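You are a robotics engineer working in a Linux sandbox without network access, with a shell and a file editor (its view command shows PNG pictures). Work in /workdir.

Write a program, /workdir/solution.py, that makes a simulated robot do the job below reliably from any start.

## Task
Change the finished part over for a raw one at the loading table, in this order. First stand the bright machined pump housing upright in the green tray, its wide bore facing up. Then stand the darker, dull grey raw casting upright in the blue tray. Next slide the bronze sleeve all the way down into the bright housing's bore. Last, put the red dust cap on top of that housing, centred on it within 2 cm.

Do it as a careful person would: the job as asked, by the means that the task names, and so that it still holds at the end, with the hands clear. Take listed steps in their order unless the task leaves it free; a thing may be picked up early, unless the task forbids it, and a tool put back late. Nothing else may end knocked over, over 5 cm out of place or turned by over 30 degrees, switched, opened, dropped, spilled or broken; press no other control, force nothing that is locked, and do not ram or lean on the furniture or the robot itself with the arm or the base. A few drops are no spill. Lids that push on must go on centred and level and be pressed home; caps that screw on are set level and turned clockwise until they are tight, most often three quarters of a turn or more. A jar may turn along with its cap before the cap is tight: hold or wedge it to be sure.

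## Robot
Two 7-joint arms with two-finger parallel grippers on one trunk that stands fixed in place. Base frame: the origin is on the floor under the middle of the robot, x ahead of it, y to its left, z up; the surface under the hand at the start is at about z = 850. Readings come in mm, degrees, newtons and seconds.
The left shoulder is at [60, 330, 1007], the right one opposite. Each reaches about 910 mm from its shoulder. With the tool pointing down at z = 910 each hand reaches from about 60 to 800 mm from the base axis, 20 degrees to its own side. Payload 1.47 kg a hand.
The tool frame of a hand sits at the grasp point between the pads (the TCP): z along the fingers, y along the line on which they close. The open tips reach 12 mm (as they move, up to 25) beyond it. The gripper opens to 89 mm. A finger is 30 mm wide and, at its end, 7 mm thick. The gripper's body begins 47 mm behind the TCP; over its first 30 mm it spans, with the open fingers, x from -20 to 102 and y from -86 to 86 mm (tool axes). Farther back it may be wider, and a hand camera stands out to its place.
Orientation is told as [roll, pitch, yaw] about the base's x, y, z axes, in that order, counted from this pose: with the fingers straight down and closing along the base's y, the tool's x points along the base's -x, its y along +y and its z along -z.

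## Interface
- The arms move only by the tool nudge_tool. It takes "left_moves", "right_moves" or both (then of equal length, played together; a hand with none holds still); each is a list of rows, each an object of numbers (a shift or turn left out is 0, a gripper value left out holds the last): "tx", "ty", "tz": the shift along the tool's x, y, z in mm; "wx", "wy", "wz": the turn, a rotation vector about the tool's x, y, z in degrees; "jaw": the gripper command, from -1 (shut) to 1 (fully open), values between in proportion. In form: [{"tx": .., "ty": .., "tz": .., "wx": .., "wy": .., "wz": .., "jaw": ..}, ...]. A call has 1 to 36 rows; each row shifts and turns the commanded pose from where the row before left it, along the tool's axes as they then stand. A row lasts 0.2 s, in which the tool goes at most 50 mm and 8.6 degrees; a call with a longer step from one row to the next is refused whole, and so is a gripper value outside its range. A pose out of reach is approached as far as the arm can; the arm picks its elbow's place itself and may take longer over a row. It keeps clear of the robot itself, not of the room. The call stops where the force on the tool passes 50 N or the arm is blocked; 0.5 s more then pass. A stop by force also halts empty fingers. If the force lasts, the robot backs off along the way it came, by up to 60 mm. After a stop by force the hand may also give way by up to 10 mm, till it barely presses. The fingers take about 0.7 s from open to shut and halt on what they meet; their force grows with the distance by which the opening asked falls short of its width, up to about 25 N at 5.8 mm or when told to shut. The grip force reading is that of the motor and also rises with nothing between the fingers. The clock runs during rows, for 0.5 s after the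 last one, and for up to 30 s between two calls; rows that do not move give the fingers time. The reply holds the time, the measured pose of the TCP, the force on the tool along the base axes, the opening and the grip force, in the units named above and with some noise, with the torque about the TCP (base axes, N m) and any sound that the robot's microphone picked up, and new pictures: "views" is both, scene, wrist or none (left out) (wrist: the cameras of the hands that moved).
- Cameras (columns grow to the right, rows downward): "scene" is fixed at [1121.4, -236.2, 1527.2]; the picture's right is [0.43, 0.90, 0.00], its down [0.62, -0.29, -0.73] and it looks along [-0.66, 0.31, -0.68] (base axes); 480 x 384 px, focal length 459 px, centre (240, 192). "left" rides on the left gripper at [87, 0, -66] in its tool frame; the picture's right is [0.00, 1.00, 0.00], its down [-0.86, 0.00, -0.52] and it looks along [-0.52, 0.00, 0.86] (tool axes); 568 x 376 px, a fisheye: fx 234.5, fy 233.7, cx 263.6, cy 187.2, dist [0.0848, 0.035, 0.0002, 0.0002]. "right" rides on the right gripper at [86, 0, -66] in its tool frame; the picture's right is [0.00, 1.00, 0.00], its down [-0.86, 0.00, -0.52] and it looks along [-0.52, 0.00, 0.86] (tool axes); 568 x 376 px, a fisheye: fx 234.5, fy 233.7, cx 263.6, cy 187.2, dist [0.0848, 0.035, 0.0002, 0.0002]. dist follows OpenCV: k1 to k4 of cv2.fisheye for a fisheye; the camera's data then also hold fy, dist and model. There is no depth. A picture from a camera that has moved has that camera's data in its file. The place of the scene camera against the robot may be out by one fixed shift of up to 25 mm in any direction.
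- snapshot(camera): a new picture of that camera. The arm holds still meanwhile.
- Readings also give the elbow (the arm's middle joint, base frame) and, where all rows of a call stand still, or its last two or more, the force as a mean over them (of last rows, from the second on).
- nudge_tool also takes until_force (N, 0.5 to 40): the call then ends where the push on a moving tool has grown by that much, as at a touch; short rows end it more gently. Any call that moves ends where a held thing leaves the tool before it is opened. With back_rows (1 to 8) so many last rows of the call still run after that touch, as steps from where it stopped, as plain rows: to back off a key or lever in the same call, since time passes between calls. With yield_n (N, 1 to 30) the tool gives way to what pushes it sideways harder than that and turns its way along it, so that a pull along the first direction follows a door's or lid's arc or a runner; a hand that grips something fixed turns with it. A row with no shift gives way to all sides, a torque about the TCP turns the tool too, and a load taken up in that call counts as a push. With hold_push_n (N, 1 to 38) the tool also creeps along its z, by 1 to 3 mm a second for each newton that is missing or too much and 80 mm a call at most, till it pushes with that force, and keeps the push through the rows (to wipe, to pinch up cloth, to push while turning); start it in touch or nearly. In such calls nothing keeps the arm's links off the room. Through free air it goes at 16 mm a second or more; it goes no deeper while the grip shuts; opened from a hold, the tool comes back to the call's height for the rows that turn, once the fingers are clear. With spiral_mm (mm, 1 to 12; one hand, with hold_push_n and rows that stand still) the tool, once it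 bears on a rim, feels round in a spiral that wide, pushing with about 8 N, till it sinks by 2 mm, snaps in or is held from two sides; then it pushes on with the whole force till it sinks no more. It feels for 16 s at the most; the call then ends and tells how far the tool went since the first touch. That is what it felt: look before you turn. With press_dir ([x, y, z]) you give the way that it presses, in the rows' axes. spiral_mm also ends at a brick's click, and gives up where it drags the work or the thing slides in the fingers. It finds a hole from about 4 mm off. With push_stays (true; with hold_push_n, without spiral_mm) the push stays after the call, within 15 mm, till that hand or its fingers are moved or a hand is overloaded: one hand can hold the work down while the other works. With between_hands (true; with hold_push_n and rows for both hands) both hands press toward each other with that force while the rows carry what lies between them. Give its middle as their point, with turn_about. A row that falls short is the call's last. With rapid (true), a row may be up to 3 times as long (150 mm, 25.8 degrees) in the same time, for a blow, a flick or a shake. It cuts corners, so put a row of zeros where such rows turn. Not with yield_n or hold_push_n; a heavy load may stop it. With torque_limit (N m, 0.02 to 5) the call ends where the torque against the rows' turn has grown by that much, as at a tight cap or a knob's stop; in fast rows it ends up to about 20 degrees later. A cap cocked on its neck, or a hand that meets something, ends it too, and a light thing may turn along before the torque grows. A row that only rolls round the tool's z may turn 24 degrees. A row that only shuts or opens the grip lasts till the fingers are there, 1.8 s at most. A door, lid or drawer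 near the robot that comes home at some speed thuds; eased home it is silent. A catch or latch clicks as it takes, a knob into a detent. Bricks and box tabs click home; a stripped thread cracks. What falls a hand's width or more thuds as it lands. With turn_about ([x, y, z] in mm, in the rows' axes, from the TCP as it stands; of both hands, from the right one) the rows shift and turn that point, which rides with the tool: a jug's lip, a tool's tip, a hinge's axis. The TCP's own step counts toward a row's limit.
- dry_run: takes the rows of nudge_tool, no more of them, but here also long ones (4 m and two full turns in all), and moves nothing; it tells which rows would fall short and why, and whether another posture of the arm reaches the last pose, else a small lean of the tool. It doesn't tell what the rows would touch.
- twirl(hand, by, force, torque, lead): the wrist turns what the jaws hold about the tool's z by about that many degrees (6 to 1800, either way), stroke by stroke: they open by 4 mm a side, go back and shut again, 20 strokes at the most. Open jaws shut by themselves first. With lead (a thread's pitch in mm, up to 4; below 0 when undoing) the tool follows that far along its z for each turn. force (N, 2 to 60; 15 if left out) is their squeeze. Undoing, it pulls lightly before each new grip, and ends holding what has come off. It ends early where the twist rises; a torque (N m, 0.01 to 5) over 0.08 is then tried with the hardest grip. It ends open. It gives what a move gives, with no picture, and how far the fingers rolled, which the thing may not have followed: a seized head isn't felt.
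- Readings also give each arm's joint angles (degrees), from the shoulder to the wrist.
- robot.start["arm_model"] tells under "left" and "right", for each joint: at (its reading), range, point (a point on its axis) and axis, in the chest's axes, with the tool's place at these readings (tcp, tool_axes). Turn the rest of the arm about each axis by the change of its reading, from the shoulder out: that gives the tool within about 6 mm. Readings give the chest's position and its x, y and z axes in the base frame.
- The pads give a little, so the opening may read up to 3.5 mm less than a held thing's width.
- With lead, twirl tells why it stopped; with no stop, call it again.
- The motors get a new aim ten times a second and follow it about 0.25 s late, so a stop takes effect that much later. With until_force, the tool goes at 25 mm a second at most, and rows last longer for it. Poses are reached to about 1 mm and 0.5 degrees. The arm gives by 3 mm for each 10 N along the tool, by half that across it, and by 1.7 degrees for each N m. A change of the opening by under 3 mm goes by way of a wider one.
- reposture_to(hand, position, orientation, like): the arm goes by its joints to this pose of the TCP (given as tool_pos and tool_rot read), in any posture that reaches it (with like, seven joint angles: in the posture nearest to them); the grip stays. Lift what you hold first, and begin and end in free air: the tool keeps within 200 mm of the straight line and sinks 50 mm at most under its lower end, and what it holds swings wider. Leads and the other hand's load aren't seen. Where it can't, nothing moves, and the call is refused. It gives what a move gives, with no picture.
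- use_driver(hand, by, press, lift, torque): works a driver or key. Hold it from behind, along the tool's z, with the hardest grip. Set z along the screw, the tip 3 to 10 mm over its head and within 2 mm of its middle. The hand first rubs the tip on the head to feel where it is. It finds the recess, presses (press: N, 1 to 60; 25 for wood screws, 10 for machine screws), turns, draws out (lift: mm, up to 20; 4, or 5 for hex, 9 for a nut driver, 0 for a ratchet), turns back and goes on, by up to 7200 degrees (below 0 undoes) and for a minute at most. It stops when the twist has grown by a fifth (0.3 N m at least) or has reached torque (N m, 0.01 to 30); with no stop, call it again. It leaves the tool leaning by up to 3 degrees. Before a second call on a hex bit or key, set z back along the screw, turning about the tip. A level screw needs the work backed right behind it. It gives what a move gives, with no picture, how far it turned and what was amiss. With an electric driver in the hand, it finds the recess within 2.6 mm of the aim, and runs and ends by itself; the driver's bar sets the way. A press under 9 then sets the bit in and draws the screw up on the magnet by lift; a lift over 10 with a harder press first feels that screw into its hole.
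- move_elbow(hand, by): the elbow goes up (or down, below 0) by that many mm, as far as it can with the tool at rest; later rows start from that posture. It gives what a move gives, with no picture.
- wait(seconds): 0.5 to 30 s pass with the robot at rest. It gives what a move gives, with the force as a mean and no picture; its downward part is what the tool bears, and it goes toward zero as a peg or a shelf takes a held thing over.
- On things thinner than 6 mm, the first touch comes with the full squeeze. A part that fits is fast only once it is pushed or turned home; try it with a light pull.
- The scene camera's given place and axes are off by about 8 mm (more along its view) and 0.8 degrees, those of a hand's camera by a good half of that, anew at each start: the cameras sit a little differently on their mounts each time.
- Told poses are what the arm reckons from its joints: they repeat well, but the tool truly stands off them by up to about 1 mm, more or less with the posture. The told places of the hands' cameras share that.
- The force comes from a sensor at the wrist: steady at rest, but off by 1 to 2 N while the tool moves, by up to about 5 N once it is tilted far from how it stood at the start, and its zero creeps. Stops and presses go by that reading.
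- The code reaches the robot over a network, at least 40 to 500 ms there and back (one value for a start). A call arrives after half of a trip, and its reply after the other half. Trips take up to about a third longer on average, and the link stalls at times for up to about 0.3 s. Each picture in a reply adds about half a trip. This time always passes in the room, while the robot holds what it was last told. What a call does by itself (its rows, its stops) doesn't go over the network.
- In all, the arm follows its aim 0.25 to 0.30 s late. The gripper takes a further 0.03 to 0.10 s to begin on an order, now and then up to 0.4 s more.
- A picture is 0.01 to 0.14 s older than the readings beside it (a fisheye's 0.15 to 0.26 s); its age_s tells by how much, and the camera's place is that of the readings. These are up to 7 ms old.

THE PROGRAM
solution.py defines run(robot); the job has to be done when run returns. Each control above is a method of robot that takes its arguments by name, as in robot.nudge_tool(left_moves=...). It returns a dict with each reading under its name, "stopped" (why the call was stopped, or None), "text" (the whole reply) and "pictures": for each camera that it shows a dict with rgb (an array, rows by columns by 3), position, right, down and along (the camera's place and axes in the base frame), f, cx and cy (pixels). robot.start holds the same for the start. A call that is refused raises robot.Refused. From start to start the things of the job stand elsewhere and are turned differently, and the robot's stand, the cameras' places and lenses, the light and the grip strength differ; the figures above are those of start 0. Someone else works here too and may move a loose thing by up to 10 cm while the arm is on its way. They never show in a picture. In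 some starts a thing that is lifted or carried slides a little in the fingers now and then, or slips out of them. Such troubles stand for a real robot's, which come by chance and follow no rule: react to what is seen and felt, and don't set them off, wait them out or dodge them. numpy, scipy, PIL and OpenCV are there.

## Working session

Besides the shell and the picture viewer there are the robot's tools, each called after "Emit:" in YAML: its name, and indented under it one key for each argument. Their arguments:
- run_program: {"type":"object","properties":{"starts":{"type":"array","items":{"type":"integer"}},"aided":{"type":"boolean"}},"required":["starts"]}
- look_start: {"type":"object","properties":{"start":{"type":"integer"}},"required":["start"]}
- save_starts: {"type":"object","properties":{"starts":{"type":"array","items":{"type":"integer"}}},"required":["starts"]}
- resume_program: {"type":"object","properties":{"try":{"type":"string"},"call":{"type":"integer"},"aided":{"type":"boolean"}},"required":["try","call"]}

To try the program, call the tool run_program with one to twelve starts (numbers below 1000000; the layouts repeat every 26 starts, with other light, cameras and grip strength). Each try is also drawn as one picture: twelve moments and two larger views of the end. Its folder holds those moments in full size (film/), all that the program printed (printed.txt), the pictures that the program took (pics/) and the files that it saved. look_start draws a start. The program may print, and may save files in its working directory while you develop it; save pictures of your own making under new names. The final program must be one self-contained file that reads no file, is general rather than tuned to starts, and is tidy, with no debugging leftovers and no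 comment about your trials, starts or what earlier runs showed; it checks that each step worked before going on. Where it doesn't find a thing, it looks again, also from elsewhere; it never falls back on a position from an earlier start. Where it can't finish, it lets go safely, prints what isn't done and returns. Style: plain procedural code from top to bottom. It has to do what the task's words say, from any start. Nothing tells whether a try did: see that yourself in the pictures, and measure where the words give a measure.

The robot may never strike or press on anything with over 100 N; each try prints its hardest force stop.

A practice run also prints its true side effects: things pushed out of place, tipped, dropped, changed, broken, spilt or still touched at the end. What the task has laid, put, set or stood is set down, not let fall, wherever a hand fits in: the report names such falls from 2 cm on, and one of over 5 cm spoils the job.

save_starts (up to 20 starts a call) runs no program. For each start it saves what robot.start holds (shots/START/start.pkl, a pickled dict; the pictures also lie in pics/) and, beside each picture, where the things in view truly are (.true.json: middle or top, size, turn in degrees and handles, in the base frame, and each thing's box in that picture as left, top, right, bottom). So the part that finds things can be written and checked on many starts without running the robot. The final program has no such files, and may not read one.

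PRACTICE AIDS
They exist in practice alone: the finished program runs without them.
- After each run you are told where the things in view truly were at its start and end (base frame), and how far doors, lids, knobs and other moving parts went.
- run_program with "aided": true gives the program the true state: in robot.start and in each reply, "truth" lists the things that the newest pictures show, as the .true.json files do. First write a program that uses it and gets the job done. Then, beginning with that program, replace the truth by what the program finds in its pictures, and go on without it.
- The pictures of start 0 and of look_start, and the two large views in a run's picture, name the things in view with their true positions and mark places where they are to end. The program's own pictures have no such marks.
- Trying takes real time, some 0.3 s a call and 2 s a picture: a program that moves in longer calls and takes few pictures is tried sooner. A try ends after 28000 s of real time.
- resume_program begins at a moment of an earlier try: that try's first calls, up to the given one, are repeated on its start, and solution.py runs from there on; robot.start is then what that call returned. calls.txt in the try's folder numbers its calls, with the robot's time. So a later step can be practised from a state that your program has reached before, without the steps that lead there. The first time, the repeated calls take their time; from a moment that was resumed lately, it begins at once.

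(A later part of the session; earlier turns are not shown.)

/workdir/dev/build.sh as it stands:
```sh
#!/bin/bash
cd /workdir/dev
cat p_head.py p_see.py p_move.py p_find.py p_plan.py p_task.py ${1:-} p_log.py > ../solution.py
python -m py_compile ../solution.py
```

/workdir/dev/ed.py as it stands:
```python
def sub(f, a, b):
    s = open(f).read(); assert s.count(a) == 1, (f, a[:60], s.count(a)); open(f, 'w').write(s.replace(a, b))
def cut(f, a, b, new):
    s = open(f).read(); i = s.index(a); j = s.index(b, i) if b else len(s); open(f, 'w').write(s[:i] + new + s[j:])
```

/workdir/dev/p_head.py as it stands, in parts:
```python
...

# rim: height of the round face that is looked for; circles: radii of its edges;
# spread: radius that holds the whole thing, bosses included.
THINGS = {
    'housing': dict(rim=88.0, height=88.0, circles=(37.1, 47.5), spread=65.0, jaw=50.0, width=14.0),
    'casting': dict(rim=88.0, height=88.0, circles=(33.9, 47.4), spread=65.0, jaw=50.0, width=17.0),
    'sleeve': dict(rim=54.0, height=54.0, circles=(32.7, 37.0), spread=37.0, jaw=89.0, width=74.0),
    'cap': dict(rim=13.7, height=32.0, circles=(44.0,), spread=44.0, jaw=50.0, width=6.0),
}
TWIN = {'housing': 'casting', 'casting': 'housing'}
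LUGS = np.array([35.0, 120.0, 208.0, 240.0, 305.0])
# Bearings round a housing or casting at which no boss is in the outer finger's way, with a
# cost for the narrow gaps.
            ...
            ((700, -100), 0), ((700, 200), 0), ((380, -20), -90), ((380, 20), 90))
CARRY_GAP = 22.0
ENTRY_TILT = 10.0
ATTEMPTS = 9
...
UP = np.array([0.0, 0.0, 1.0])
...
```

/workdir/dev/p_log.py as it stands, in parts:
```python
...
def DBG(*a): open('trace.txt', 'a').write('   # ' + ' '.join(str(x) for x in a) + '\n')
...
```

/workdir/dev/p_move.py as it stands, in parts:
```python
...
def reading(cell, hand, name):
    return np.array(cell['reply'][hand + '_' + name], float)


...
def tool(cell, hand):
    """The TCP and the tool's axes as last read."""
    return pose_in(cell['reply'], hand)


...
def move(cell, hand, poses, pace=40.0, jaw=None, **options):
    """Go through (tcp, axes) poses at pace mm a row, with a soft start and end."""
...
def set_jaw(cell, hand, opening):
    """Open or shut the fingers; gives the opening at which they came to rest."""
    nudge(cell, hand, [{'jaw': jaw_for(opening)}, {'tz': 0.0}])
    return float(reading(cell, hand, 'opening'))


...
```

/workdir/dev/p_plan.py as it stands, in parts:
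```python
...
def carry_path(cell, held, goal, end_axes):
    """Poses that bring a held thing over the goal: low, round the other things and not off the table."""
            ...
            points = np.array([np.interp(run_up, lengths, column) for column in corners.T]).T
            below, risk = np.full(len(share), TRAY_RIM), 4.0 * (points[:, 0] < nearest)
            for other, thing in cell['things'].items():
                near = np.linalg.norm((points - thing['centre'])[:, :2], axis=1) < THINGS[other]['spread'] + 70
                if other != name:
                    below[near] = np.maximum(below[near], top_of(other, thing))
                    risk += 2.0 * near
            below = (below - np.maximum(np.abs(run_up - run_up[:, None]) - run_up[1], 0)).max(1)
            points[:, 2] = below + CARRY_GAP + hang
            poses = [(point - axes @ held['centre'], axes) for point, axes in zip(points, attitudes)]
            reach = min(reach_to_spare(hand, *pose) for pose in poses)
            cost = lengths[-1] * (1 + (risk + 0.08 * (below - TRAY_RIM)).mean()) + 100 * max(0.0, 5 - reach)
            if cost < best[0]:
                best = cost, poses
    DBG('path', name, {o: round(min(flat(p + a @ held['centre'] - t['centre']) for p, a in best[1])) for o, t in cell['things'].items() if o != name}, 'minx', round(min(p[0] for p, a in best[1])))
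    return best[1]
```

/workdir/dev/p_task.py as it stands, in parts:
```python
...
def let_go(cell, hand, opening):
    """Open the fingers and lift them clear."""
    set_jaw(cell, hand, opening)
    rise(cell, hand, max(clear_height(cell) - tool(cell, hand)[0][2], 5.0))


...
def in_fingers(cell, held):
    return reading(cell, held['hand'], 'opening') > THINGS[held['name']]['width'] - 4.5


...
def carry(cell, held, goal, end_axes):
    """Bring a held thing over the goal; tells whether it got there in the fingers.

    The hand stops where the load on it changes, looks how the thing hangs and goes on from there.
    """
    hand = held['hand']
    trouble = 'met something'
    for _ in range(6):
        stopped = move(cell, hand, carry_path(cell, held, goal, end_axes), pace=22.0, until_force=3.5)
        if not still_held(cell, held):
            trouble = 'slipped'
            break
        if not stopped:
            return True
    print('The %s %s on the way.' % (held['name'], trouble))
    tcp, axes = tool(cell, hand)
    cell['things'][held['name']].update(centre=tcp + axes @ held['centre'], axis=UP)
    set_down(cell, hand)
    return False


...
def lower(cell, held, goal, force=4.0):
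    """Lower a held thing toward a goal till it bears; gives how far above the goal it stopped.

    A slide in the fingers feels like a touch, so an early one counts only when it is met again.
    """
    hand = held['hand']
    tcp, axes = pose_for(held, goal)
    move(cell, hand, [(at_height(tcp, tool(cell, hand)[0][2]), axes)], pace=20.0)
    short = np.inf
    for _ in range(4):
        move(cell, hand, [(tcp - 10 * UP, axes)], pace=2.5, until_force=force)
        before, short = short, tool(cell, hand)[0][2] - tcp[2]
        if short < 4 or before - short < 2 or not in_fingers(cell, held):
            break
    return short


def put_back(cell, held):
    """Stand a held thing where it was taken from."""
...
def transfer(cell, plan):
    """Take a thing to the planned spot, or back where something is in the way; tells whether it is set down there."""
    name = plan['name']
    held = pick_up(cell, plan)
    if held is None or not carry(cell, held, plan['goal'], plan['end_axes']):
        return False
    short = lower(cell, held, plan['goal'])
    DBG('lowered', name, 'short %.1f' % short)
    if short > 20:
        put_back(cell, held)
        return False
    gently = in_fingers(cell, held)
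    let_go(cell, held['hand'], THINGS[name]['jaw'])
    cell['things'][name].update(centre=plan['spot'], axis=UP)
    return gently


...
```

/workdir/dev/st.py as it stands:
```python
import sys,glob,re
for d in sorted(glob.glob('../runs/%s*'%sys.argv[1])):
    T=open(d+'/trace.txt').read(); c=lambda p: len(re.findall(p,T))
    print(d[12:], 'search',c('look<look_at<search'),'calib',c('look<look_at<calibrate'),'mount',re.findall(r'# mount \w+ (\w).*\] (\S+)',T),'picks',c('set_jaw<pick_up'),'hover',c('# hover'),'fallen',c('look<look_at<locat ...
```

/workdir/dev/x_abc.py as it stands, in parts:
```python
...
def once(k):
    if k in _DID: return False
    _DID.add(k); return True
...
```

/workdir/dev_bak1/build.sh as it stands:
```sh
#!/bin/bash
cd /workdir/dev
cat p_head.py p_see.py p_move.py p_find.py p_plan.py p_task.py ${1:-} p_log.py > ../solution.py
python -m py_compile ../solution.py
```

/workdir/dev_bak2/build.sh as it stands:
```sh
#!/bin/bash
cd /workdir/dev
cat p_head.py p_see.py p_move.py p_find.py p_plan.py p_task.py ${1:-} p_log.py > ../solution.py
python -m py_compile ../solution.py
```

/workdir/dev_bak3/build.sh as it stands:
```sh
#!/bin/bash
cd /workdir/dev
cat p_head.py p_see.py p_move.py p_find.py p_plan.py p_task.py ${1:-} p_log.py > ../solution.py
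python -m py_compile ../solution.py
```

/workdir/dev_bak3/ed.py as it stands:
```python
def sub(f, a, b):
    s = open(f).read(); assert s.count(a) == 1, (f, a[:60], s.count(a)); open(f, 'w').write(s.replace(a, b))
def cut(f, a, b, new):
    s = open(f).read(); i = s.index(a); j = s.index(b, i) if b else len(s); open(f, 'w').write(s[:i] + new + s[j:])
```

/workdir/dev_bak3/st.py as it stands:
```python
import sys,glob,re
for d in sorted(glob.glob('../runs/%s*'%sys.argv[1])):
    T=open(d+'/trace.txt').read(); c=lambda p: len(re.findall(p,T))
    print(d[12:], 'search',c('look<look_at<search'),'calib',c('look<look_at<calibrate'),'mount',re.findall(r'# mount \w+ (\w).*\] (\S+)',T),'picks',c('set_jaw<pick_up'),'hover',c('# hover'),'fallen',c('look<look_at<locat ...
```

```bash
cd /workdir/dev; cat > cs.py <<'E'
import re,glob,sys
import numpy as np
for f in sorted(glob.glob('../runs/%s*/trace.txt'%sys.argv[1])):
    out=[]; t0=0
    for l in open(f):
        m=re.match(r'(\d+) t(\d+) (\S+) [lr] \[(.*?)\] \[.*?\] F\[(.*?)\].* op([\d.]+)/(\d+)',l)
        if m:
            t=int(m[2]); tag=m[3]
            if tag.startswith('set_jaw<pick'): t0=t; out.append('|w%.0f'%float(m[6]))
            if tag.startswith('carry'): out.append('c+%d%s'%(t-t0,'(STOP Fz%s)'%m[5].split()[-1] if 'force on the tool changed' in l else '(OUT)' if 'left the tool' in l else '(%s)'%l[l.index('stopped'):][:60] if 'stopped' in l else ''))
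            if tag.startswith('set_down'): out.append('setdown')
        m=re.match(r'   # held (\w+) \[(.*?)\] moved \[(.*?)\] tilt \[(.*?)\]',l)
        if m:
            v=np.linalg.norm(np.array(m[3].split(),float)); s=np.array(m[2].split(),float).max()
            if v>3 or s<4.5: out.append('slid%.0f/%.0f'%(v,s))
        if '# regrip' in l: out.append('regrip')
        m=re.match(r'   # lowered \w+ short (\S+)',l)
        if m: out.append('low'+m[1])
    print(f[12:-10],' '.join(out))
E
python cs.py 038; python st.py 038 | tr -d "'"; grep -n 'TRUE\|carry\|held\|pick_up\|# plan\|set_down\|# fallen\|# hover' ../runs/038_start139/trace.txt | grep -v 'travel<\|look<' | sed -e 's/ el[0-9]* J\[[^]]*\]//' | cut -c1-190 | sed -n 18,70p
```

```text
start126 |w13 c+16 low0.4 |w17 c+13(STOP Fz-10.0) slid6/8 c+25 low0.0 |w74 c+17 |w6 c+16 slid6/9
start132 |w13 c+15 low0.7 |w17 c+12(STOP Fz-10.3) slid5/8 c+24 low0.3 |w74 slid4/7 c+25 slid10/7 |w6 c+15
start139 |w14 c+17 low0.7 |w17 c+9(STOP Fz0.7) |w17 slid19/2 regrip setdown |w17 c+13(STOP Fz-10.0) slid4/8 c+20(STOP Fz-10.8) slid6/7 c+25 low9.3 |w74 c+22 slid8/7 |w6 c+17 slid14/9 |w6 c+7
start140 |w13 c+17 low0.5 |w17 c+22 low0.5 |w74 c+21 |w6 c+16
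start142 |w14 c+19 low0.7 |w17 c+16(STOP Fz-10.1) slid5/7 c+22 low0.7 |w74 c+16 |w6 c+16
start126 search 2 calib 10 mount [(s, 0.33), (c, 0.32)] picks 4 hover 4 fallen 0 face 1 slid 2 low [0.4, 0.0] press [2.8] cap [0.4] Done.
start132 search 4 calib 10 mount [(s, 0.32), (c, 0.23)] picks 4 hover 4 fallen 0 face 1 slid 1 low [0.7, 0.3] press [2.0] cap [-0.1] Done.
start139 search 1 calib 10 mount [(s, 0.31), (c, 0.21)] picks 7 hover 7 fallen 10 face 2 slid 4 low [0.7, 9.3] press [1.9] cap [2.1, 1.5] The casting slipped on the way.|Done.
start140 search 2 calib 10 mount [(s, 0.27), (c, 0.27)] picks 4 hover 4 fallen 0 face 1 slid 1 low [0.5, 0.5] press [2.4] cap [0.1] Done.
start142 search 1 calib 10 mount [(s, 0.37), (c, 0.18)] picks 4 hover 4 fallen 0 face 1 slid 4 low [0.7, 0.7] press [2.6] cap [-0.4] Done.
87:   # plan casting left cost 10 [585.8 240.  934. ] [-39.  -0.   0.] [ 538.4 -143.2  942. ] [ 6. -0.  0.]
90:   # hover casting [-0.5  0.4 -0.3] 0.82
91:55 t156 pick_up l [585.9 240.3 933.4] [-39.    0.2   0.4] F[0.0, 0.1, 0.3] M[-0.01, 0.01, 0.0] op49.5/0 
92:56 t157 set_jaw<pick_up l [585.6 239.6 933.1] [-38.9   0.2   0.2] F[-1.5, -2.0, 0.4] M[-0.07, 0.01, 0.05] op16.8/28 
93:57 t159 rise<pick_up l [586.1 240.5 948.3] [-39.3  -0.    0.1] F[-0.1, 0.0, -9.4] M[0.32, -0.29, -0.01] op16.8/28 
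95:      TRUE raw casting ([559.0, 209.0, 912.0], -91.0, 1)
96:   # held casting [8.5 8.4 7.5 0.6 0.7 0.9 0.9] moved [ 0.6  1.3 -0.4] tilt [-0.7 -0.5] at [560.3 210.6 955.8]
98:59 t166 carry l [553.5 181.2 988.5] [-30.9   0.3   0.2] F[-0.1, -0.6, 0.7] M[0.08, -0.01, 0.0] op23.0/0 stopped in row 6 (left hand): the force on the tool changed by as much as was asked
100:      TRUE machined pump housing ([675.0, 88.0, 898.0], -121.0, 0)
101:      TRUE raw casting ([537.0, 180.0, 907.0], -67.0, 15)
102:61 t169 set_jaw<let_go<set_down<carry l [553.5 181.9 987.6] [-30.9   0.1   0.1] F[0.2, -0.3, 0.0] M[0.04, 0.03, 0.01] op34.7/0 
103:62 t170 rise<let_go<set_down<carry l [ 552.8  181.5 1037.4] [-30.9   0.1   0.1] F[0.2, -0.1, 0.1] M[0.0, 0.03, 0.0] op34.7/0 
124:   # fallen casting [542.  192.9 949.5] 14.79524201607595 0.82 [33.7 47.1] 5
125:   # plan casting left cost 7 [553.1 228.4 931.4] [-16.9   0.9 -14.8] [ 539.2 -143.2  942. ] [-2. -0.  0.]
128:   # hover casting [-0.5  0.1 -0.7] 0.82
129:83 t236 pick_up l [552.9 228.7 930.5] [-16.7   0.9 -14.4] F[0.2, 0.0, 0.1] M[0.01, 0.03, -0.01] op49.5/0 
130:84 t237 set_jaw<pick_up l [552.6 227.9 931.3] [-16.7   0.9 -14.5] F[-0.6, -2.5, 1.5] M[-0.05, 0.04, 0.02] op16.8/28 
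131:85 t239 rise<pick_up l [555.5 229.7 948.9] [-16.6   1.2 -14.1] F[-0.4, 3.4, 8.9] M[-0.17, -0.14, -0.04] op21.1/5 
133:      TRUE green parts tray ([629.0, 138.0, 854.0], -90.0, None)
134:      TRUE raw casting ([540.0, 186.0, 898.0], -68.0, 0)
135:   # held casting [1.  0.9 1.  0.9 0.7 1.4 2.1] moved [ -1.9  -5.  -18. ] tilt [7.7 7.6] at [541.9 188.7 949.3]
137:87 t242 set_down<pick_up l [554.7 229.3 949.1] [-16.4   1.2 -13.5] F[2.7, 1.0, -2.6] M[0.42, -0.08, 0.02] op20.3/28 stopped in row 2 (left hand): the force on the tool changed by as much
138:88 t243 set_jaw<let_go<set_down<pick_up l [553.  228.  948.9] [-16.9   1.  -14.5] F[0.3, -0.1, 0.1] M[0.04, 0.03, -0.02] op55.0/0 
139:89 t245 rise<let_go<set_down<pick_up l [ 552.6  228.1 1003.7] [-16.9   1.1 -14.4] F[0.1, -0.2, 0.5] M[0.06, 0.0, -0.01] op55.0/0 
149:   # plan casting left cost 7 [554.4 227.1 934. ] [-17.  -0.   0.] [ 538.9 -143.1  942. ] [-2. -0.  0.]
152:   # hover casting [-0.9 -0.7 -0. ] 0.80
153:98 t269 pick_up l [553.7 226.9 933.4] [-17.   -0.2  -0.1] F[0.2, 0.0, 0.1] M[0.0, 0.02, 0.0] op49.9/0 
154:99 t271 set_jaw<pick_up l [554.  226.3 933.6] [-16.9  -0.1  -0.2] F[1.6, -2.0, 0.4] M[-0.05, 0.02, 0.07] op16.8/28 
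155:100 t273 rise<pick_up l [553.2 226.9 944. ] [-17.   -0.2   0.6] F[-0.1, 0.1, -10.0] M[0.38, -0.15, -0.01] op16.8/28 
157:      TRUE machined pump housing ([674.0, 88.0, 898.0], -121.0, 0)
158:      TRUE green parts tray ([628.0, 138.0, 854.0], -90.0, None)
159:      TRUE raw casting ([540.0, 188.0, 908.0], -69.0, 1)
160:   # held casting [7.2 7.2 6.9 0.6 0.6 1.1 1.3] moved [-0.3  1.7 -1.3] tilt [-0.5 -1.3] at [541.1 189.  951.2]
162:102 t284 carry l [546.4  56.4 992.5] [-9.1 -0.  -0.3] F[-0.3, -0.5, -10.0] M[0.4, -0.08, 0.0] op16.8/28 stopped in row 11 (left hand): the force on the tool changed by as much as was ask
164:      TRUE raw casting ([538.0, 16.0, 953.0], -62.0, 1)
165:   # held casting [1.6 7.5 7.7 7.5 0.5 0.5 1.3] moved [-0.4  1.6 -4.1] tilt [-0.2 -0.5] at [539.2  18.1 996.4]
167:104 t291 carry l [543.1 -56.8 991.3] [-3.8 -0.1 -0.2] F[-0.7, -0.5, -10.8] M[0.45, -0.1, -0.02] op16.8/28 stopped in row 7 (left hand): the force on the tool changed by as much as was as
169:      TRUE raw casting ([539.0, -97.0, 947.0], -56.0, 1)
170:   # held casting [1.1 6.4 7.1 7.  6.7 0.6 0.6] moved [-0.   0.2 -6.1] tilt [-0.  -0.5] at [540.  -95.6 989.7]
172:106 t296 carry l [ 541.2 -104.3  997.8] [-2.2 -0.1  0.1] F[0.2, -0.1, -10.1] M[0.42, -0.01, 0.01] op16.8/28 
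174:      TRUE raw casting ([538.0, -145.0, 954.0], -55.0, 1)
175:   # held casting [7.2 7.2 0.4 0.8 0.5 1.  1.2] moved [ 0.2 -0.1  0.2] tilt [-0.  -0.8] at [ 539.1 -143.5  996.9]
187:      TRUE raw casting ([538.0, -145.0, 898.0], -54.0, 0)
199:   # plan sleeve left cost 18 [ 373.2 -175.7  895.3] [0. 8. 0.] [679.   88.3 996. ] [-15.   8.   0.]
203:   # hover sleeve [-0.3 -0.4 -1.3] 0.82
204:125 t340 pick_up<bring_to_housing<fit_sleev l [ 372.9 -176.5  895.1] [ 0.2  8.1 -0.2] F[0.4, 0.1, 0.2] M[-0.02, 0.07, -0.01] op88.5/0 
205:126 t342 set_jaw<pick_up<bring_to_housing<f l [ 372.9 -176.3  895.2] [ 0.2  8.1 -0.1] F[0.5, 0.5, 0.2] M[-0.18, -0.01, 0.01] op74.1/28 
206:127 t344 rise<pick_up<bring_to_housing<fit_ l [ 373.6 -176.4  909.6] [ 0.2  8.1 -0.1] F[0.5, 0.2, -4.9] M[-0.02, 0.1, -0.01] op74.1/28 
208:      TRUE bronze sleeve ([376.0, -176.0, 891.0], 43.0, 0)
209:   # held sleeve [8.7 8.6 3.5 1.2 1.4 0.8 0.6] moved [-0.4 -0.1 -1.3] tilt [-0.2 -0.1] at [ 375.5 -176.5  917.1]
211:129 t364 carry<bring_to_housing<fit_sleeve l [ 610.2  106.  1008.9] [-15.4   7.9  -0. ] F[-0.2, -0.1, -5.0] M[0.02, 0.01, 0.0] op74.1/28 
213:      TRUE bronze sleeve ([613.0, 105.0, 983.0], 28.0, 0)
214:   # held sleeve [2.  4.2 7.2 7.3 4.8 3.1 1. ] moved [-0.3  0.1 -8.3] tilt [-0.  -0.2] at [ 612.1  105.6 1009.4]
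```

```bash
cd /workdir/dev; cat > x_fall.py <<'E'

_DID = set()
_lower = lower
def lower(cell, held, goal, force=4.0):
    if held['name'] in TWIN and held['name'] not in _DID and not held['halfway']:
        _DID.add(held['name']); DBG('INJECT drop into place')
        set_jaw(cell, held['hand'], 40.0); set_jaw(cell, held['hand'], 0.0)
    return _lower(cell, held, goal, force)
E
./build.sh x_fall.py
```

```text
(no output)
```

Emit:
run_program:
  starts: [1,20]
  aided: true

```text
start 1: the program ran to its end; ended at 274 s after 85 calls; force stops 0; side effects: housing is still touched; picture: runs/039_start1/film.png
truly, at the start (base frame, mm): machined pump housing middle [542.0, -186.0, 898.0], turned -90.0 degrees; green parts tray top [629.0, 110.0, 854.0], turned -90.0 degrees; raw casting middle [556.0, 179.0, 898.0], turned -90.0 degrees; blue parts tray top [585.0, -225.0, 854.0], turned -90.0 degrees; bronze sleeve middle [345.0, -179.0, 877.0], turned 98.0 degrees; dust cap middle [386.0, 206.0, 866.0], turned 82.0 degrees; parts tray middle [585.0, -225.0, 867.0], turned -90.0 degrees; parts tray middle [629.0, 110.0, 867.0], turned -90.0 degrees; sponge middle [380.0, 400.0, 866.0]; left table drawer middle [432.0, 190.0, 726.0], slid to 0.0 (shut 0.0, open 320.0)
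truly, at the end (base frame, mm): machined pump housing middle [288.0, -556.0, 1088.0], turned -179.0 degrees; green parts tray top [628.0, 101.0, 854.0], turned -90.0 degrees; raw casting middle [556.0, 173.0, 898.0], turned -90.0 degrees; blue parts tray top [585.0, -225.0, 854.0], turned -90.0 degrees; bronze sleeve middle [345.0, -179.0, 877.0], turned 98.0 degrees; No 1 housing's bore top [287.0, -557.0, 1078.0], turned 175.0 degrees; dust cap middle [386.0, 206.0, 866.0], turned 82.0 degrees; chip brush middle [400.0, 550.0, 859.0], turned -90.0 degrees; sponge middle [380.0, 400.0, 866.0]; tool holder middle [330.0, -905.0, 937.0], turned -90.0 degrees; right table drawer middle [432.0, -460.0, 726.0], slid to 0.0 (shut 0.0, open 320.0); pin gauge middle [664.0, -626.0, 893.0], turned -90.0 degrees; tool holder rack middle [435.0, -905.0, 881.0], turned 0.0 degrees; hex key middle [649.0, -500.0, 852.0], turned -78.0 degrees; pin gauge middle [664.0, -658.0, 893.0], turned -90.0 degrees
truly, parts that move: left table drawer slides from 0 (shut) to 320 (open) mm: 0 at the start, 0 to 0 on the way, 0 at the end; right table drawer slides from 0 (shut) to 320 (open) mm: 0 at the start, 0 to 0 on the way, 0 at the end
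The housing is not to be found.
Not done: the housing in the green tray; the casting in the blue tray; the sleeve in the bore; the cap on the housing; the last check that the casting is still in its tray

start 20: the program ran to its end; ended at 617 s after 192 calls; force stops 0; side effects: casting is still touched; picture: runs/039_start20/film.png
truly, at the start (base frame, mm): machined pump housing middle [697.0, -186.0, 898.0], turned -90.0 degrees; green parts tray top [783.0, 110.0, 854.0], turned -90.0 degrees; raw casting middle [710.0, 179.0, 898.0], turned -90.0 degrees; blue parts tray top [740.0, -225.0, 854.0], turned -90.0 degrees; bronze sleeve middle [404.0, -166.0, 877.0], turned 48.0 degrees; No 1 housing's bore top [700.0, -185.0, 888.0], turned -96.0 degrees; dust cap middle [471.0, 207.0, 866.0], turned 48.0 degrees; tool holder middle [380.0, -905.0, 937.0], turned -90.0 degrees; tool holder middle [520.0, -905.0, 945.0], turned -90.0 degrees; sponge middle [430.0, 400.0, 866.0]; tool holder rack middle [485.0, -905.0, 881.0], turned 0.0 degrees
truly, at the end (base frame, mm): machined pump housing middle [717.0, 38.0, 898.0], turned 12.0 degrees; green parts tray top [779.0, 110.0, 854.0], turned -91.0 degrees; raw casting middle [291.0, -561.0, 1093.0], turned -165.0 degrees; blue parts tray top [740.0, -225.0, 854.0], turned -90.0 degrees; bronze sleeve middle [404.0, -166.0, 877.0], turned 48.0 degrees; No 1 housing's bore top [715.0, 41.0, 888.0], turned 6.0 degrees; dust cap middle [471.0, 207.0, 866.0], turned 48.0 degrees; chip brush middle [450.0, 550.0, 859.0], turned -90.0 degrees; sponge middle [430.0, 400.0, 866.0]; tool holder middle [380.0, -905.0, 937.0], turned -90.0 degrees
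truly, parts that move: right table drawer slides from 0 (shut) to 320 (open) mm: 0 at the start, 0 to 0 on the way, 0 at the end; left table drawer slides from 0 (shut) to 320 (open) mm: 0 at the start, 0 to 0 on the way, 0 at the end
The housing slipped on the way.
The casting is not to be found.
Not done: the casting in the blue tray; the sleeve in the bore; the cap on the housing; the last check that the casting is still in its tray
```

```bash
cd /workdir/dev; cp final_v2.py ../solution.py; for s in 1 20; do echo == $s; grep -n -A14 'INJECT' ../runs/039_start$s/trace.txt | sed -e 's/ el[0-9]* J\[[^]]*\]//' | cut -c1-220 | tail -15; done; python cs.py 039
```

```text
== 1
63:   # INJECT drop into place
64-38 t106 set_jaw<lower r [613.1  -1.2 987.1] [21.2 -0.  -0.1] F[0.1, -0.2, -0.1] M[0.03, 0.0, -0.01] op40.6/0 
65-39 t107 set_jaw<lower r [613.1  -1.3 987.2] [21.2 -0.1 -0.1] F[0.2, -0.1, 0.0] M[0.02, 0.01, -0.02] op0.0/19 
66-40 t108 lower<lower r [614.5  -0.9 987. ] [20.6 -0.1 -0.1] F[-0.1, -0.1, -0.1] M[0.01, -0.03, -0.01] op0.0/19 
67-41 t114 lower<lower r [613.8  -0.6 925. ] [21.2 -0.1 -0.1] F[0.2, -0.2, 0.0] M[0.03, 0.01, -0.01] op0.0/19 
68-   # lowered housing short -9.5
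69-42 t120 set_jaw<let_go r [612.2   4.5 927.1] [21.3  0.1 -0.1] F[-1.1, 5.4, 2.0] M[-0.11, 0.02, -0.1] op41.3/0 
70-43 t121 rise<let_go r [614.5  -1.2 977.6] [21.2 -0.2 -0.1] F[0.2, -0.1, -10.1] M[0.01, 0.02, -0.01] op41.7/0 
71-44 t126 park<travel<look_at<locate_tray r [ 292.9 -565.5 1117.8] [-44.9  -0.1   0.5] F[0.3, -0.3, -9.9] M[0.03, 0.05, -0.01] op42.1/0 
72-45 t130 travel<look_at<locate_tray l [ 553.1  139.6 1088. ] [-21.   25.    0.1] F[0.1, -0.7, 0.4] M[0.09, 0.04, 0.07] op88.9/0 
73-46 t131 look<look_at<locate_tray l [ 553.1  139.5 1088. ] [-21.1  25.    0.1] F[0.2, -0.6, 0.2] M[0.07, 0.04, 0.06] op88.9/0 
74-      TRUE machined pump housing ([294.0, -563.0, 1088.0], -180.0, 4)
75-      TRUE green parts tray ([628.0, 101.0, 854.0], -90.0, None)
76-      TRUE raw casting ([556.0, 173.0, 898.0], -90.0, 0)
77-   # tray green (array([628.3,  99.7, 854. ]), -179.6)
== 20
253:   # INJECT drop into place
254-147 t438 set_jaw<lower r [ 686.4 -316.4  986.9] [-9.9 -0.5 -0. ] F[0.2, 0.3, 0.0] M[-0.04, 0.02, 0.0] op39.5/0 
255-148 t440 set_jaw<lower r [ 686.  -316.4  986.8] [-9.9 -0.  -0.1] F[0.4, 0.3, 0.1] M[-0.04, 0.06, 0.01] op0.0/23 
256-149 t441 lower<lower r [ 686.5 -318.9  986.6] [-9.9 -0.  -0.1] F[0.2, 0.1, -0.1] M[-0.01, 0.03, 0.0] op0.0/22 
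257-150 t447 lower<lower r [ 686.  -317.9  924.3] [-10.3  -0.    0.4] F[0.4, -0.1, 0.2] M[0.01, 0.06, 0.0] op0.0/23 
258-   # lowered casting short -9.6
259-151 t453 set_jaw<let_go r [ 686.1 -316.6  926.5] [-10.1   0.1   0.2] F[-1.7, 1.5, 3.7] M[0.24, -0.11, 0.04] op38.5/0 
260-152 t455 rise<let_go r [ 686.1 -318.4  978.4] [-10.2  -0.1  -0. ] F[0.5, 0.0, -10.3] M[-0.01, 0.04, 0.0] op38.5/0 
261-153 t458 travel<look_at<locate_tray r [ 660.5 -237.6 1088.8] [ 8.8 24.8  0.1] F[0.5, 0.0, -10.5] M[-0.04, 0.12, 0.01] op38.5/0 
262-154 t459 look<look_at<locate_tray r [ 660.6 -238.  1087.9] [ 8.8 24.7  0.3] F[0.6, -0.6, -10.5] M[-0.01, 0.12, 0.03] op38.5/0 
263-      TRUE raw casting ([669.0, -236.0, 1061.0], -108.0, 25)
264-   # tray blue (array([ 739.8, -225.6,  854. ]), -180.0)
265-155 t462 travel<look_at<locate r [ 647.9 -280.6 1017.2] [ 4.7 24.9 -0.2] F[1.0, -0.3, -10.0] M[-0.02, 0.18, 0.02] op38.5/0 
266-156 t464 look<look_at<locate r [ 648.  -280.5 1016.7] [ 4.7 25.1 -0.1] F[0.5, 0.2, -10.7] M[-0.07, 0.12, 0.0] op38.5/0 
267-      TRUE raw casting ([657.0, -279.0, 989.0], -112.0, 25)
start1 |w13 c+14 low-9.5
start20 |w14 c+15 low1.3 |w13 c+14 low25.1 c+34 |w14 c+17 low1.1 |w13 c+13 low0.6 |w17 c+15 low0.3 |w17 c+22 low-9.6
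```

View /workdir/runs/039_start1/film.png

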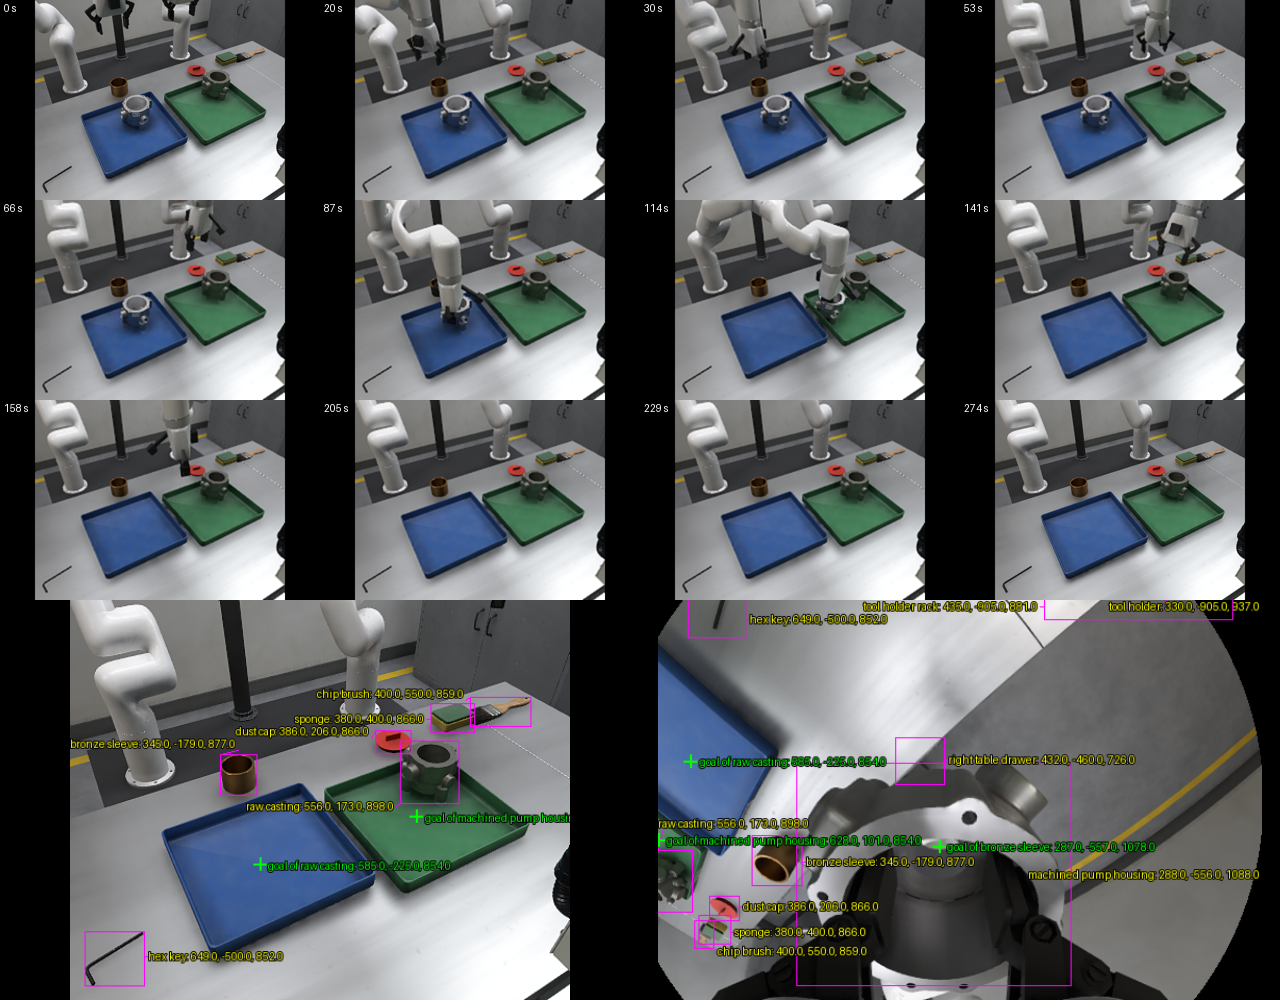

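```bash
cd /workdir/dev; cat > e3.py <<'E'
from ed import *
sub('p_task.py', '''    """Open the fingers and lift them clear."""
    set_jaw(cell, hand, opening)
''', '''    """Open the fingers and lift them clear; empty ones stay shut, or they might wedge in a bore."""
    if reading(cell, hand, 'opening') > 2:
        set_jaw(cell, hand, opening)
''')
sub('p_task.py', '''        stopped = move(cell, hand, carry_path(cell, held, goal, end_axes), pace=22.0, until_force=3.5)
''', '''        path = carry_path(cell, held, goal, end_axes)
        stopped = in_fingers(cell, held) and move(cell, hand, path, pace=22.0, until_force=3.5)
''')
sub('p_task.py', '''        move(cell, hand, [(tcp - 10 * UP, axes)], pace=2.5, until_force=force)
        before, short = short, tool(cell, hand)[0][2] - tcp[2]
        if short < 4 or before - short < 2 or not in_fingers(cell, held):
''', '''        if in_fingers(cell, held):
            move(cell, hand, [(tcp - 10 * UP, axes)], pace=2.5, until_force=force)
        before, short = short, tool(cell, hand)[0][2] - tcp[2]
        if short < 4 or before - short < 2:
''')
sub('p_task.py', '''    if short > 20:
        put_back(cell, held)
        return False
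    gently = in_fingers(cell, held)
''', '''    gently = in_fingers(cell, held)
    if gently and short > 20:
        put_back(cell, held)
        return False
''')
E
python e3.py; ./build.sh x_fall.py
```

```text
(no output)
```

Emit:
run_program:
  starts: [1,20]
  aided: true

```text
start 1: the program ran to its end; ended at 396 s after 153 calls; force stops 0; side effects: raw casting was let fall 4 cm into its place; picture: runs/040_start1/film.png
truly, at the start (base frame, mm): machined pump housing middle [542.0, -186.0, 898.0], turned -90.0 degrees; green parts tray top [629.0, 110.0, 854.0], turned -90.0 degrees; raw casting middle [556.0, 179.0, 898.0], turned -90.0 degrees; blue parts tray top [585.0, -225.0, 854.0], turned -90.0 degrees; bronze sleeve middle [345.0, -179.0, 877.0], turned 98.0 degrees; dust cap middle [386.0, 206.0, 866.0], turned 82.0 degrees; parts tray middle [585.0, -225.0, 867.0], turned -90.0 degrees; parts tray middle [629.0, 110.0, 867.0], turned -90.0 degrees; sponge middle [380.0, 400.0, 866.0]; left table drawer middle [432.0, 190.0, 726.0], slid to 0.0 (shut 0.0, open 320.0)
truly, at the end (base frame, mm): machined pump housing middle [645.0, 58.0, 898.0], turned -171.0 degrees; green parts tray top [629.0, 110.0, 854.0], turned -90.0 degrees; raw casting middle [554.0, -191.0, 898.0], turned -31.0 degrees; blue parts tray top [585.0, -225.0, 854.0], turned -90.0 degrees; bronze sleeve middle [646.0, 55.0, 917.0], turned 98.0 degrees; No 1 housing's bore top [646.0, 55.0, 888.0], turned -177.0 degrees; dust cap middle [647.0, 56.0, 960.0], turned 110.0 degrees; chip brush middle [400.0, 550.0, 859.0], turned -90.0 degrees; sponge middle [380.0, 400.0, 866.0]; tool holder middle [330.0, -905.0, 937.0], turned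 -90.0 degrees; right table drawer middle [432.0, -460.0, 726.0], slid to 0.0 (shut 0.0, open 320.0); tool holder rack middle [435.0, -905.0, 881.0], turned 0.0 degrees; hex key middle [649.0, -500.0, 852.0], turned -78.0 degrees
truly, parts that move: left table drawer slides from 0 (shut) to 320 (open) mm: 0 at the start, 0 to 0 on the way, 0 at the end; right table drawer slides from 0 (shut) to 320 (open) mm: 0 at the start, 0 to 0 on the way, 0 at the end
Done.

start 20: the program ran to its end; ended at 611 s after 220 calls; force stops 0; side effects: none; picture: runs/040_start20/film.png
truly, at the start (base frame, mm): machined pump housing middle [697.0, -186.0, 898.0], turned -90.0 degrees; green parts tray top [783.0, 110.0, 854.0], turned -90.0 degrees; raw casting middle [710.0, 179.0, 898.0], turned -90.0 degrees; blue parts tray top [740.0, -225.0, 854.0], turned -90.0 degrees; bronze sleeve middle [404.0, -166.0, 877.0], turned 48.0 degrees; No 1 housing's bore top [700.0, -185.0, 888.0], turned -96.0 degrees; dust cap middle [471.0, 207.0, 866.0], turned 48.0 degrees; tool holder middle [380.0, -905.0, 937.0], turned -90.0 degrees; tool holder middle [520.0, -905.0, 945.0], turned -90.0 degrees; sponge middle [430.0, 400.0, 866.0]; tool holder rack middle [485.0, -905.0, 881.0], turned 0.0 degrees
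truly, at the end (base frame, mm): machined pump housing middle [718.0, 38.0, 898.0], turned -5.0 degrees; green parts tray top [783.0, 110.0, 854.0], turned -90.0 degrees; raw casting middle [690.0, -280.0, 898.0], turned -131.0 degrees; blue parts tray top [740.0, -225.0, 854.0], turned -90.0 degrees; No 1 housing's bore top [717.0, 41.0, 888.0], turned -11.0 degrees; dust cap middle [717.0, 41.0, 960.0], turned -27.0 degrees; chip brush middle [450.0, 550.0, 859.0], turned -90.0 degrees; sponge middle [430.0, 400.0, 866.0]; tool holder middle [380.0, -905.0, 937.0], turned -90.0 degrees; right table drawer middle [482.0, -460.0, 726.0], slid to 0.0 (shut 0.0, open 320.0)
truly, parts that move: right table drawer slides from 0 (shut) to 320 (open) mm: 0 at the start, 0 to 0 on the way, 0 at the end; left table drawer slides from 0 (shut) to 320 (open) mm: 0 at the start, 0 to 0 on the way, 0 at the end
Done.
```

```bash
cd /workdir/dev; python cs.py 040; for s in 1 20; do echo == $s; grep 'INJECT\|TRUE raw\|TRUE machined\|# plan [hc][oa][us]\|# lowered' ../runs/040_start$s/trace.txt | cut -c1-130; grep 'TRUE bronze' ../runs/040_start$s/trace.txt | tail -1; done
```

```text
start1 |w13 c+15 low53.6 |w14 c+7 low0.7 |w17 c+22 low54.3 |w17 c+8 low0.2 |w74 c+21 |w6 c+17
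start20 |w14 c+15 low0.7 |w13 c+14 low53.8 |w14 c+13 low0.3 |w13 c+11 low0.8 |w17 c+16 low-0.6 |w17 c+21 low50.4 |w17 c+8 low1.0 |w74 slid3/9 c+22 |w6 c+16
== 1
      TRUE machined pump housing ([542.0, -186.0, 898.0], -90.0, 0)
      TRUE raw casting ([556.0, 179.0, 898.0], -90.0, 0)
   # plan housing right cost 41 [ 577.7 -211.6  934. ] [51. -0.  0.] [629.5  56.5 942. ] [-39.  -0.   0.]
      TRUE machined pump housing ([544.0, -188.0, 912.0], -90.0, 1)
      TRUE machined pump housing ([628.0, 58.0, 951.0], -180.0, 1)
   # INJECT drop into place
   # lowered housing short 53.6
      TRUE machined pump housing ([625.0, 30.0, 898.0], -157.0, 0)
   # plan housing left cost 32 [615.1 -12.7 934. ] [-16.  -0.   0.] [645.3  56.9 942. ] [-31.  -0.   0.]
      TRUE machined pump housing ([624.0, 29.0, 912.0], -156.0, 1)
      TRUE machined pump housing ([642.0, 59.0, 951.0], -171.0, 1)
   # lowered housing short 0.7
      TRUE machined pump housing ([645.0, 58.0, 898.0], -172.0, 0)
   # plan casting left cost 21 [584.6 211.6 934. ] [-39.  -0.   0.] [ 538.1 -172.2  942. ] [36. -0.  0.]
      TRUE raw casting ([558.0, 181.0, 912.0], -91.0, 1)
      TRUE raw casting ([537.0, -174.0, 952.0], -15.0, 1)
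   # INJECT drop into place
   # lowered casting short 54.3
      TRUE raw casting ([531.0, -154.0, 898.0], -32.0, 0)
   # plan casting right cost 0 [ 518.5 -112.6  934. ] [19. -0.  0.] [ 554.1 -190.   942. ] [19. -0.  0.]
      TRUE raw casting ([531.0, -153.0, 912.0], -31.0, 1)
      TRUE raw casting ([555.0, -191.0, 950.0], -31.0, 1)
   # lowered casting short 0.2
      TRUE raw casting ([554.0, -191.0, 898.0], -31.0, 0)
      TRUE machined pump housing ([645.0, 58.0, 898.0], -171.0, 0)
      TRUE bronze sleeve ([646.0, 55.0, 917.0], 98.0, 0)
== 20
      TRUE machined pump housing ([697.0, -186.0, 898.0], -90.0, 0)
      TRUE raw casting ([710.0, 179.0, 898.0], -90.0, 0)
   # plan housing
   # plan housing right cost 28 [ 671.4 -154.4  934. ] [42. -0.  0.] [504. -58. 938.] [42. -0.  0.]
      TRUE machined pump housing ([696.0, -185.0, 912.0], -91.0, 1)
      TRUE machined pump housing ([501.0, -58.0, 949.0], -91.0, 1)
   # lowered housing short 0.7
      TRUE machined pump housing ([501.0, -57.0, 894.0], -91.0, 0)
   # plan housing
   # plan housing left cost 137 [531.1 -24.7 930. ] [-40.  -0.   0.] [721.4  39.4 942. ] [50.   0.8 -2.9]
      TRUE machined pump housing ([501.0, -55.0, 908.0], -92.0, 0)
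      TRUE machined pump housing ([720.0, 37.0, 953.0], -2.0, 2)
   # INJECT drop into place
   # lowered housing short 53.8
      TRUE machined pump housing ([721.0, 38.0, 898.0], -3.0, 0)
   # plan housing
   # plan housing left cost 85 [688.7  69.1 934. ] [48.1  1.7 -4.7] [536.   6. 938.] [-27.  -0.   0.]
      TRUE machined pump housing ([722.0, 36.0, 915.0], -4.0, 3)
      TRUE machined pump housing ([534.0, 6.0, 949.0], -79.0, 1)
   # lowered housing short 0.3
      TRUE machined pump housing ([535.0, 5.0, 894.0], -78.0, 0)
   # plan housing
   # plan housing left cost 136 [556.4  44.4 930. ] [-27.  -0.   0.] [721.6  39.3 942. ] [48.   0.9 -2.8]
      TRUE machined pump housing ([535.0, 7.0, 908.0], -80.0, 1)
      TRUE machined pump housing ([718.0, 38.0, 952.0], -5.0, 3)
   # lowered housing short 0.8
      TRUE machined pump housing ([718.0, 38.0, 898.0], -5.0, 0)
   # plan casting
   # plan casting left cost 33 [685.4 210.5 934. ] [42. -0.  0.] [520.  38. 938.] [-18.  -0.   0.]
      TRUE raw casting ([709.0, 178.0, 912.0], -92.0, 1)
      TRUE raw casting ([518.0, 41.0, 951.0], -152.0, 1)
   # lowered casting short -0.6
      TRUE raw casting ([519.0, 40.0, 894.0], -152.0, 0)
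   # plan casting right cost 8 [513.5  -1.  930. ] [-10.  -0.   0.] [ 692.9 -277.3  942. ] [-10.  -0.   0.]
      TRUE raw casting ([519.0, 37.0, 908.0], -152.0, 1)
      TRUE raw casting ([689.0, -278.0, 947.0], -152.0, 1)
   # INJECT drop into place
   # lowered casting short 50.4
      TRUE raw casting ([679.0, -311.0, 898.0], -132.0, 0)
   # plan casting right cost 7 [ 688.3 -352.5  934. ] [ 9. -0.  0.] [ 693.3 -277.8  942. ] [ 9. -0.  0.]
      TRUE raw casting ([679.0, -313.0, 912.0], -131.0, 1)
      TRUE raw casting ([691.0, -280.0, 950.0], -131.0, 0)
   # lowered casting short 1.0
      TRUE raw casting ([690.0, -280.0, 898.0], -131.0, 0)
      TRUE bronze sleeve ([717.0, 41.0, 917.0], 49.0, 0)
```

```bash
cd /workdir/dev; cat > e4.py <<'E'
from ed import *
cut('p_head.py', '# rim: height', 'TWIN =', '''# rim: height of the round face that is looked for; circles: radii of its edges;
# spread: radius that holds the whole thing, bosses included; jaw: the opening to take it with;
# width: where it is gripped; gap: how high it is carried over things, which is least for the
# heavy parts, whose slides are felt at once.
THINGS = {
    'housing': dict(rim=88.0, height=88.0, circles=(37.1, 47.5), spread=65.0, jaw=50.0, width=14.0, gap=14.0),
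    'casting': dict(rim=88.0, height=88.0, circles=(33.9, 47.4), spread=65.0, jaw=50.0, width=17.0, gap=14.0),
    'sleeve': dict(rim=54.0, height=54.0, circles=(32.7, 37.0), spread=37.0, jaw=89.0, width=74.0, gap=22.0),
    'cap': dict(rim=13.7, height=32.0, circles=(44.0,), spread=44.0, jaw=50.0, width=6.0, gap=22.0),
}
''')
sub('p_head.py', 'CARRY_GAP = 22.0\n', '')
sub('p_plan.py', 'below + CARRY_GAP + hang', "below + THINGS[name]['gap'] + hang")
E
python e4.py; grep -n CARRY_GAP p_*.py; ./build.sh
```

```text
(no output)
```

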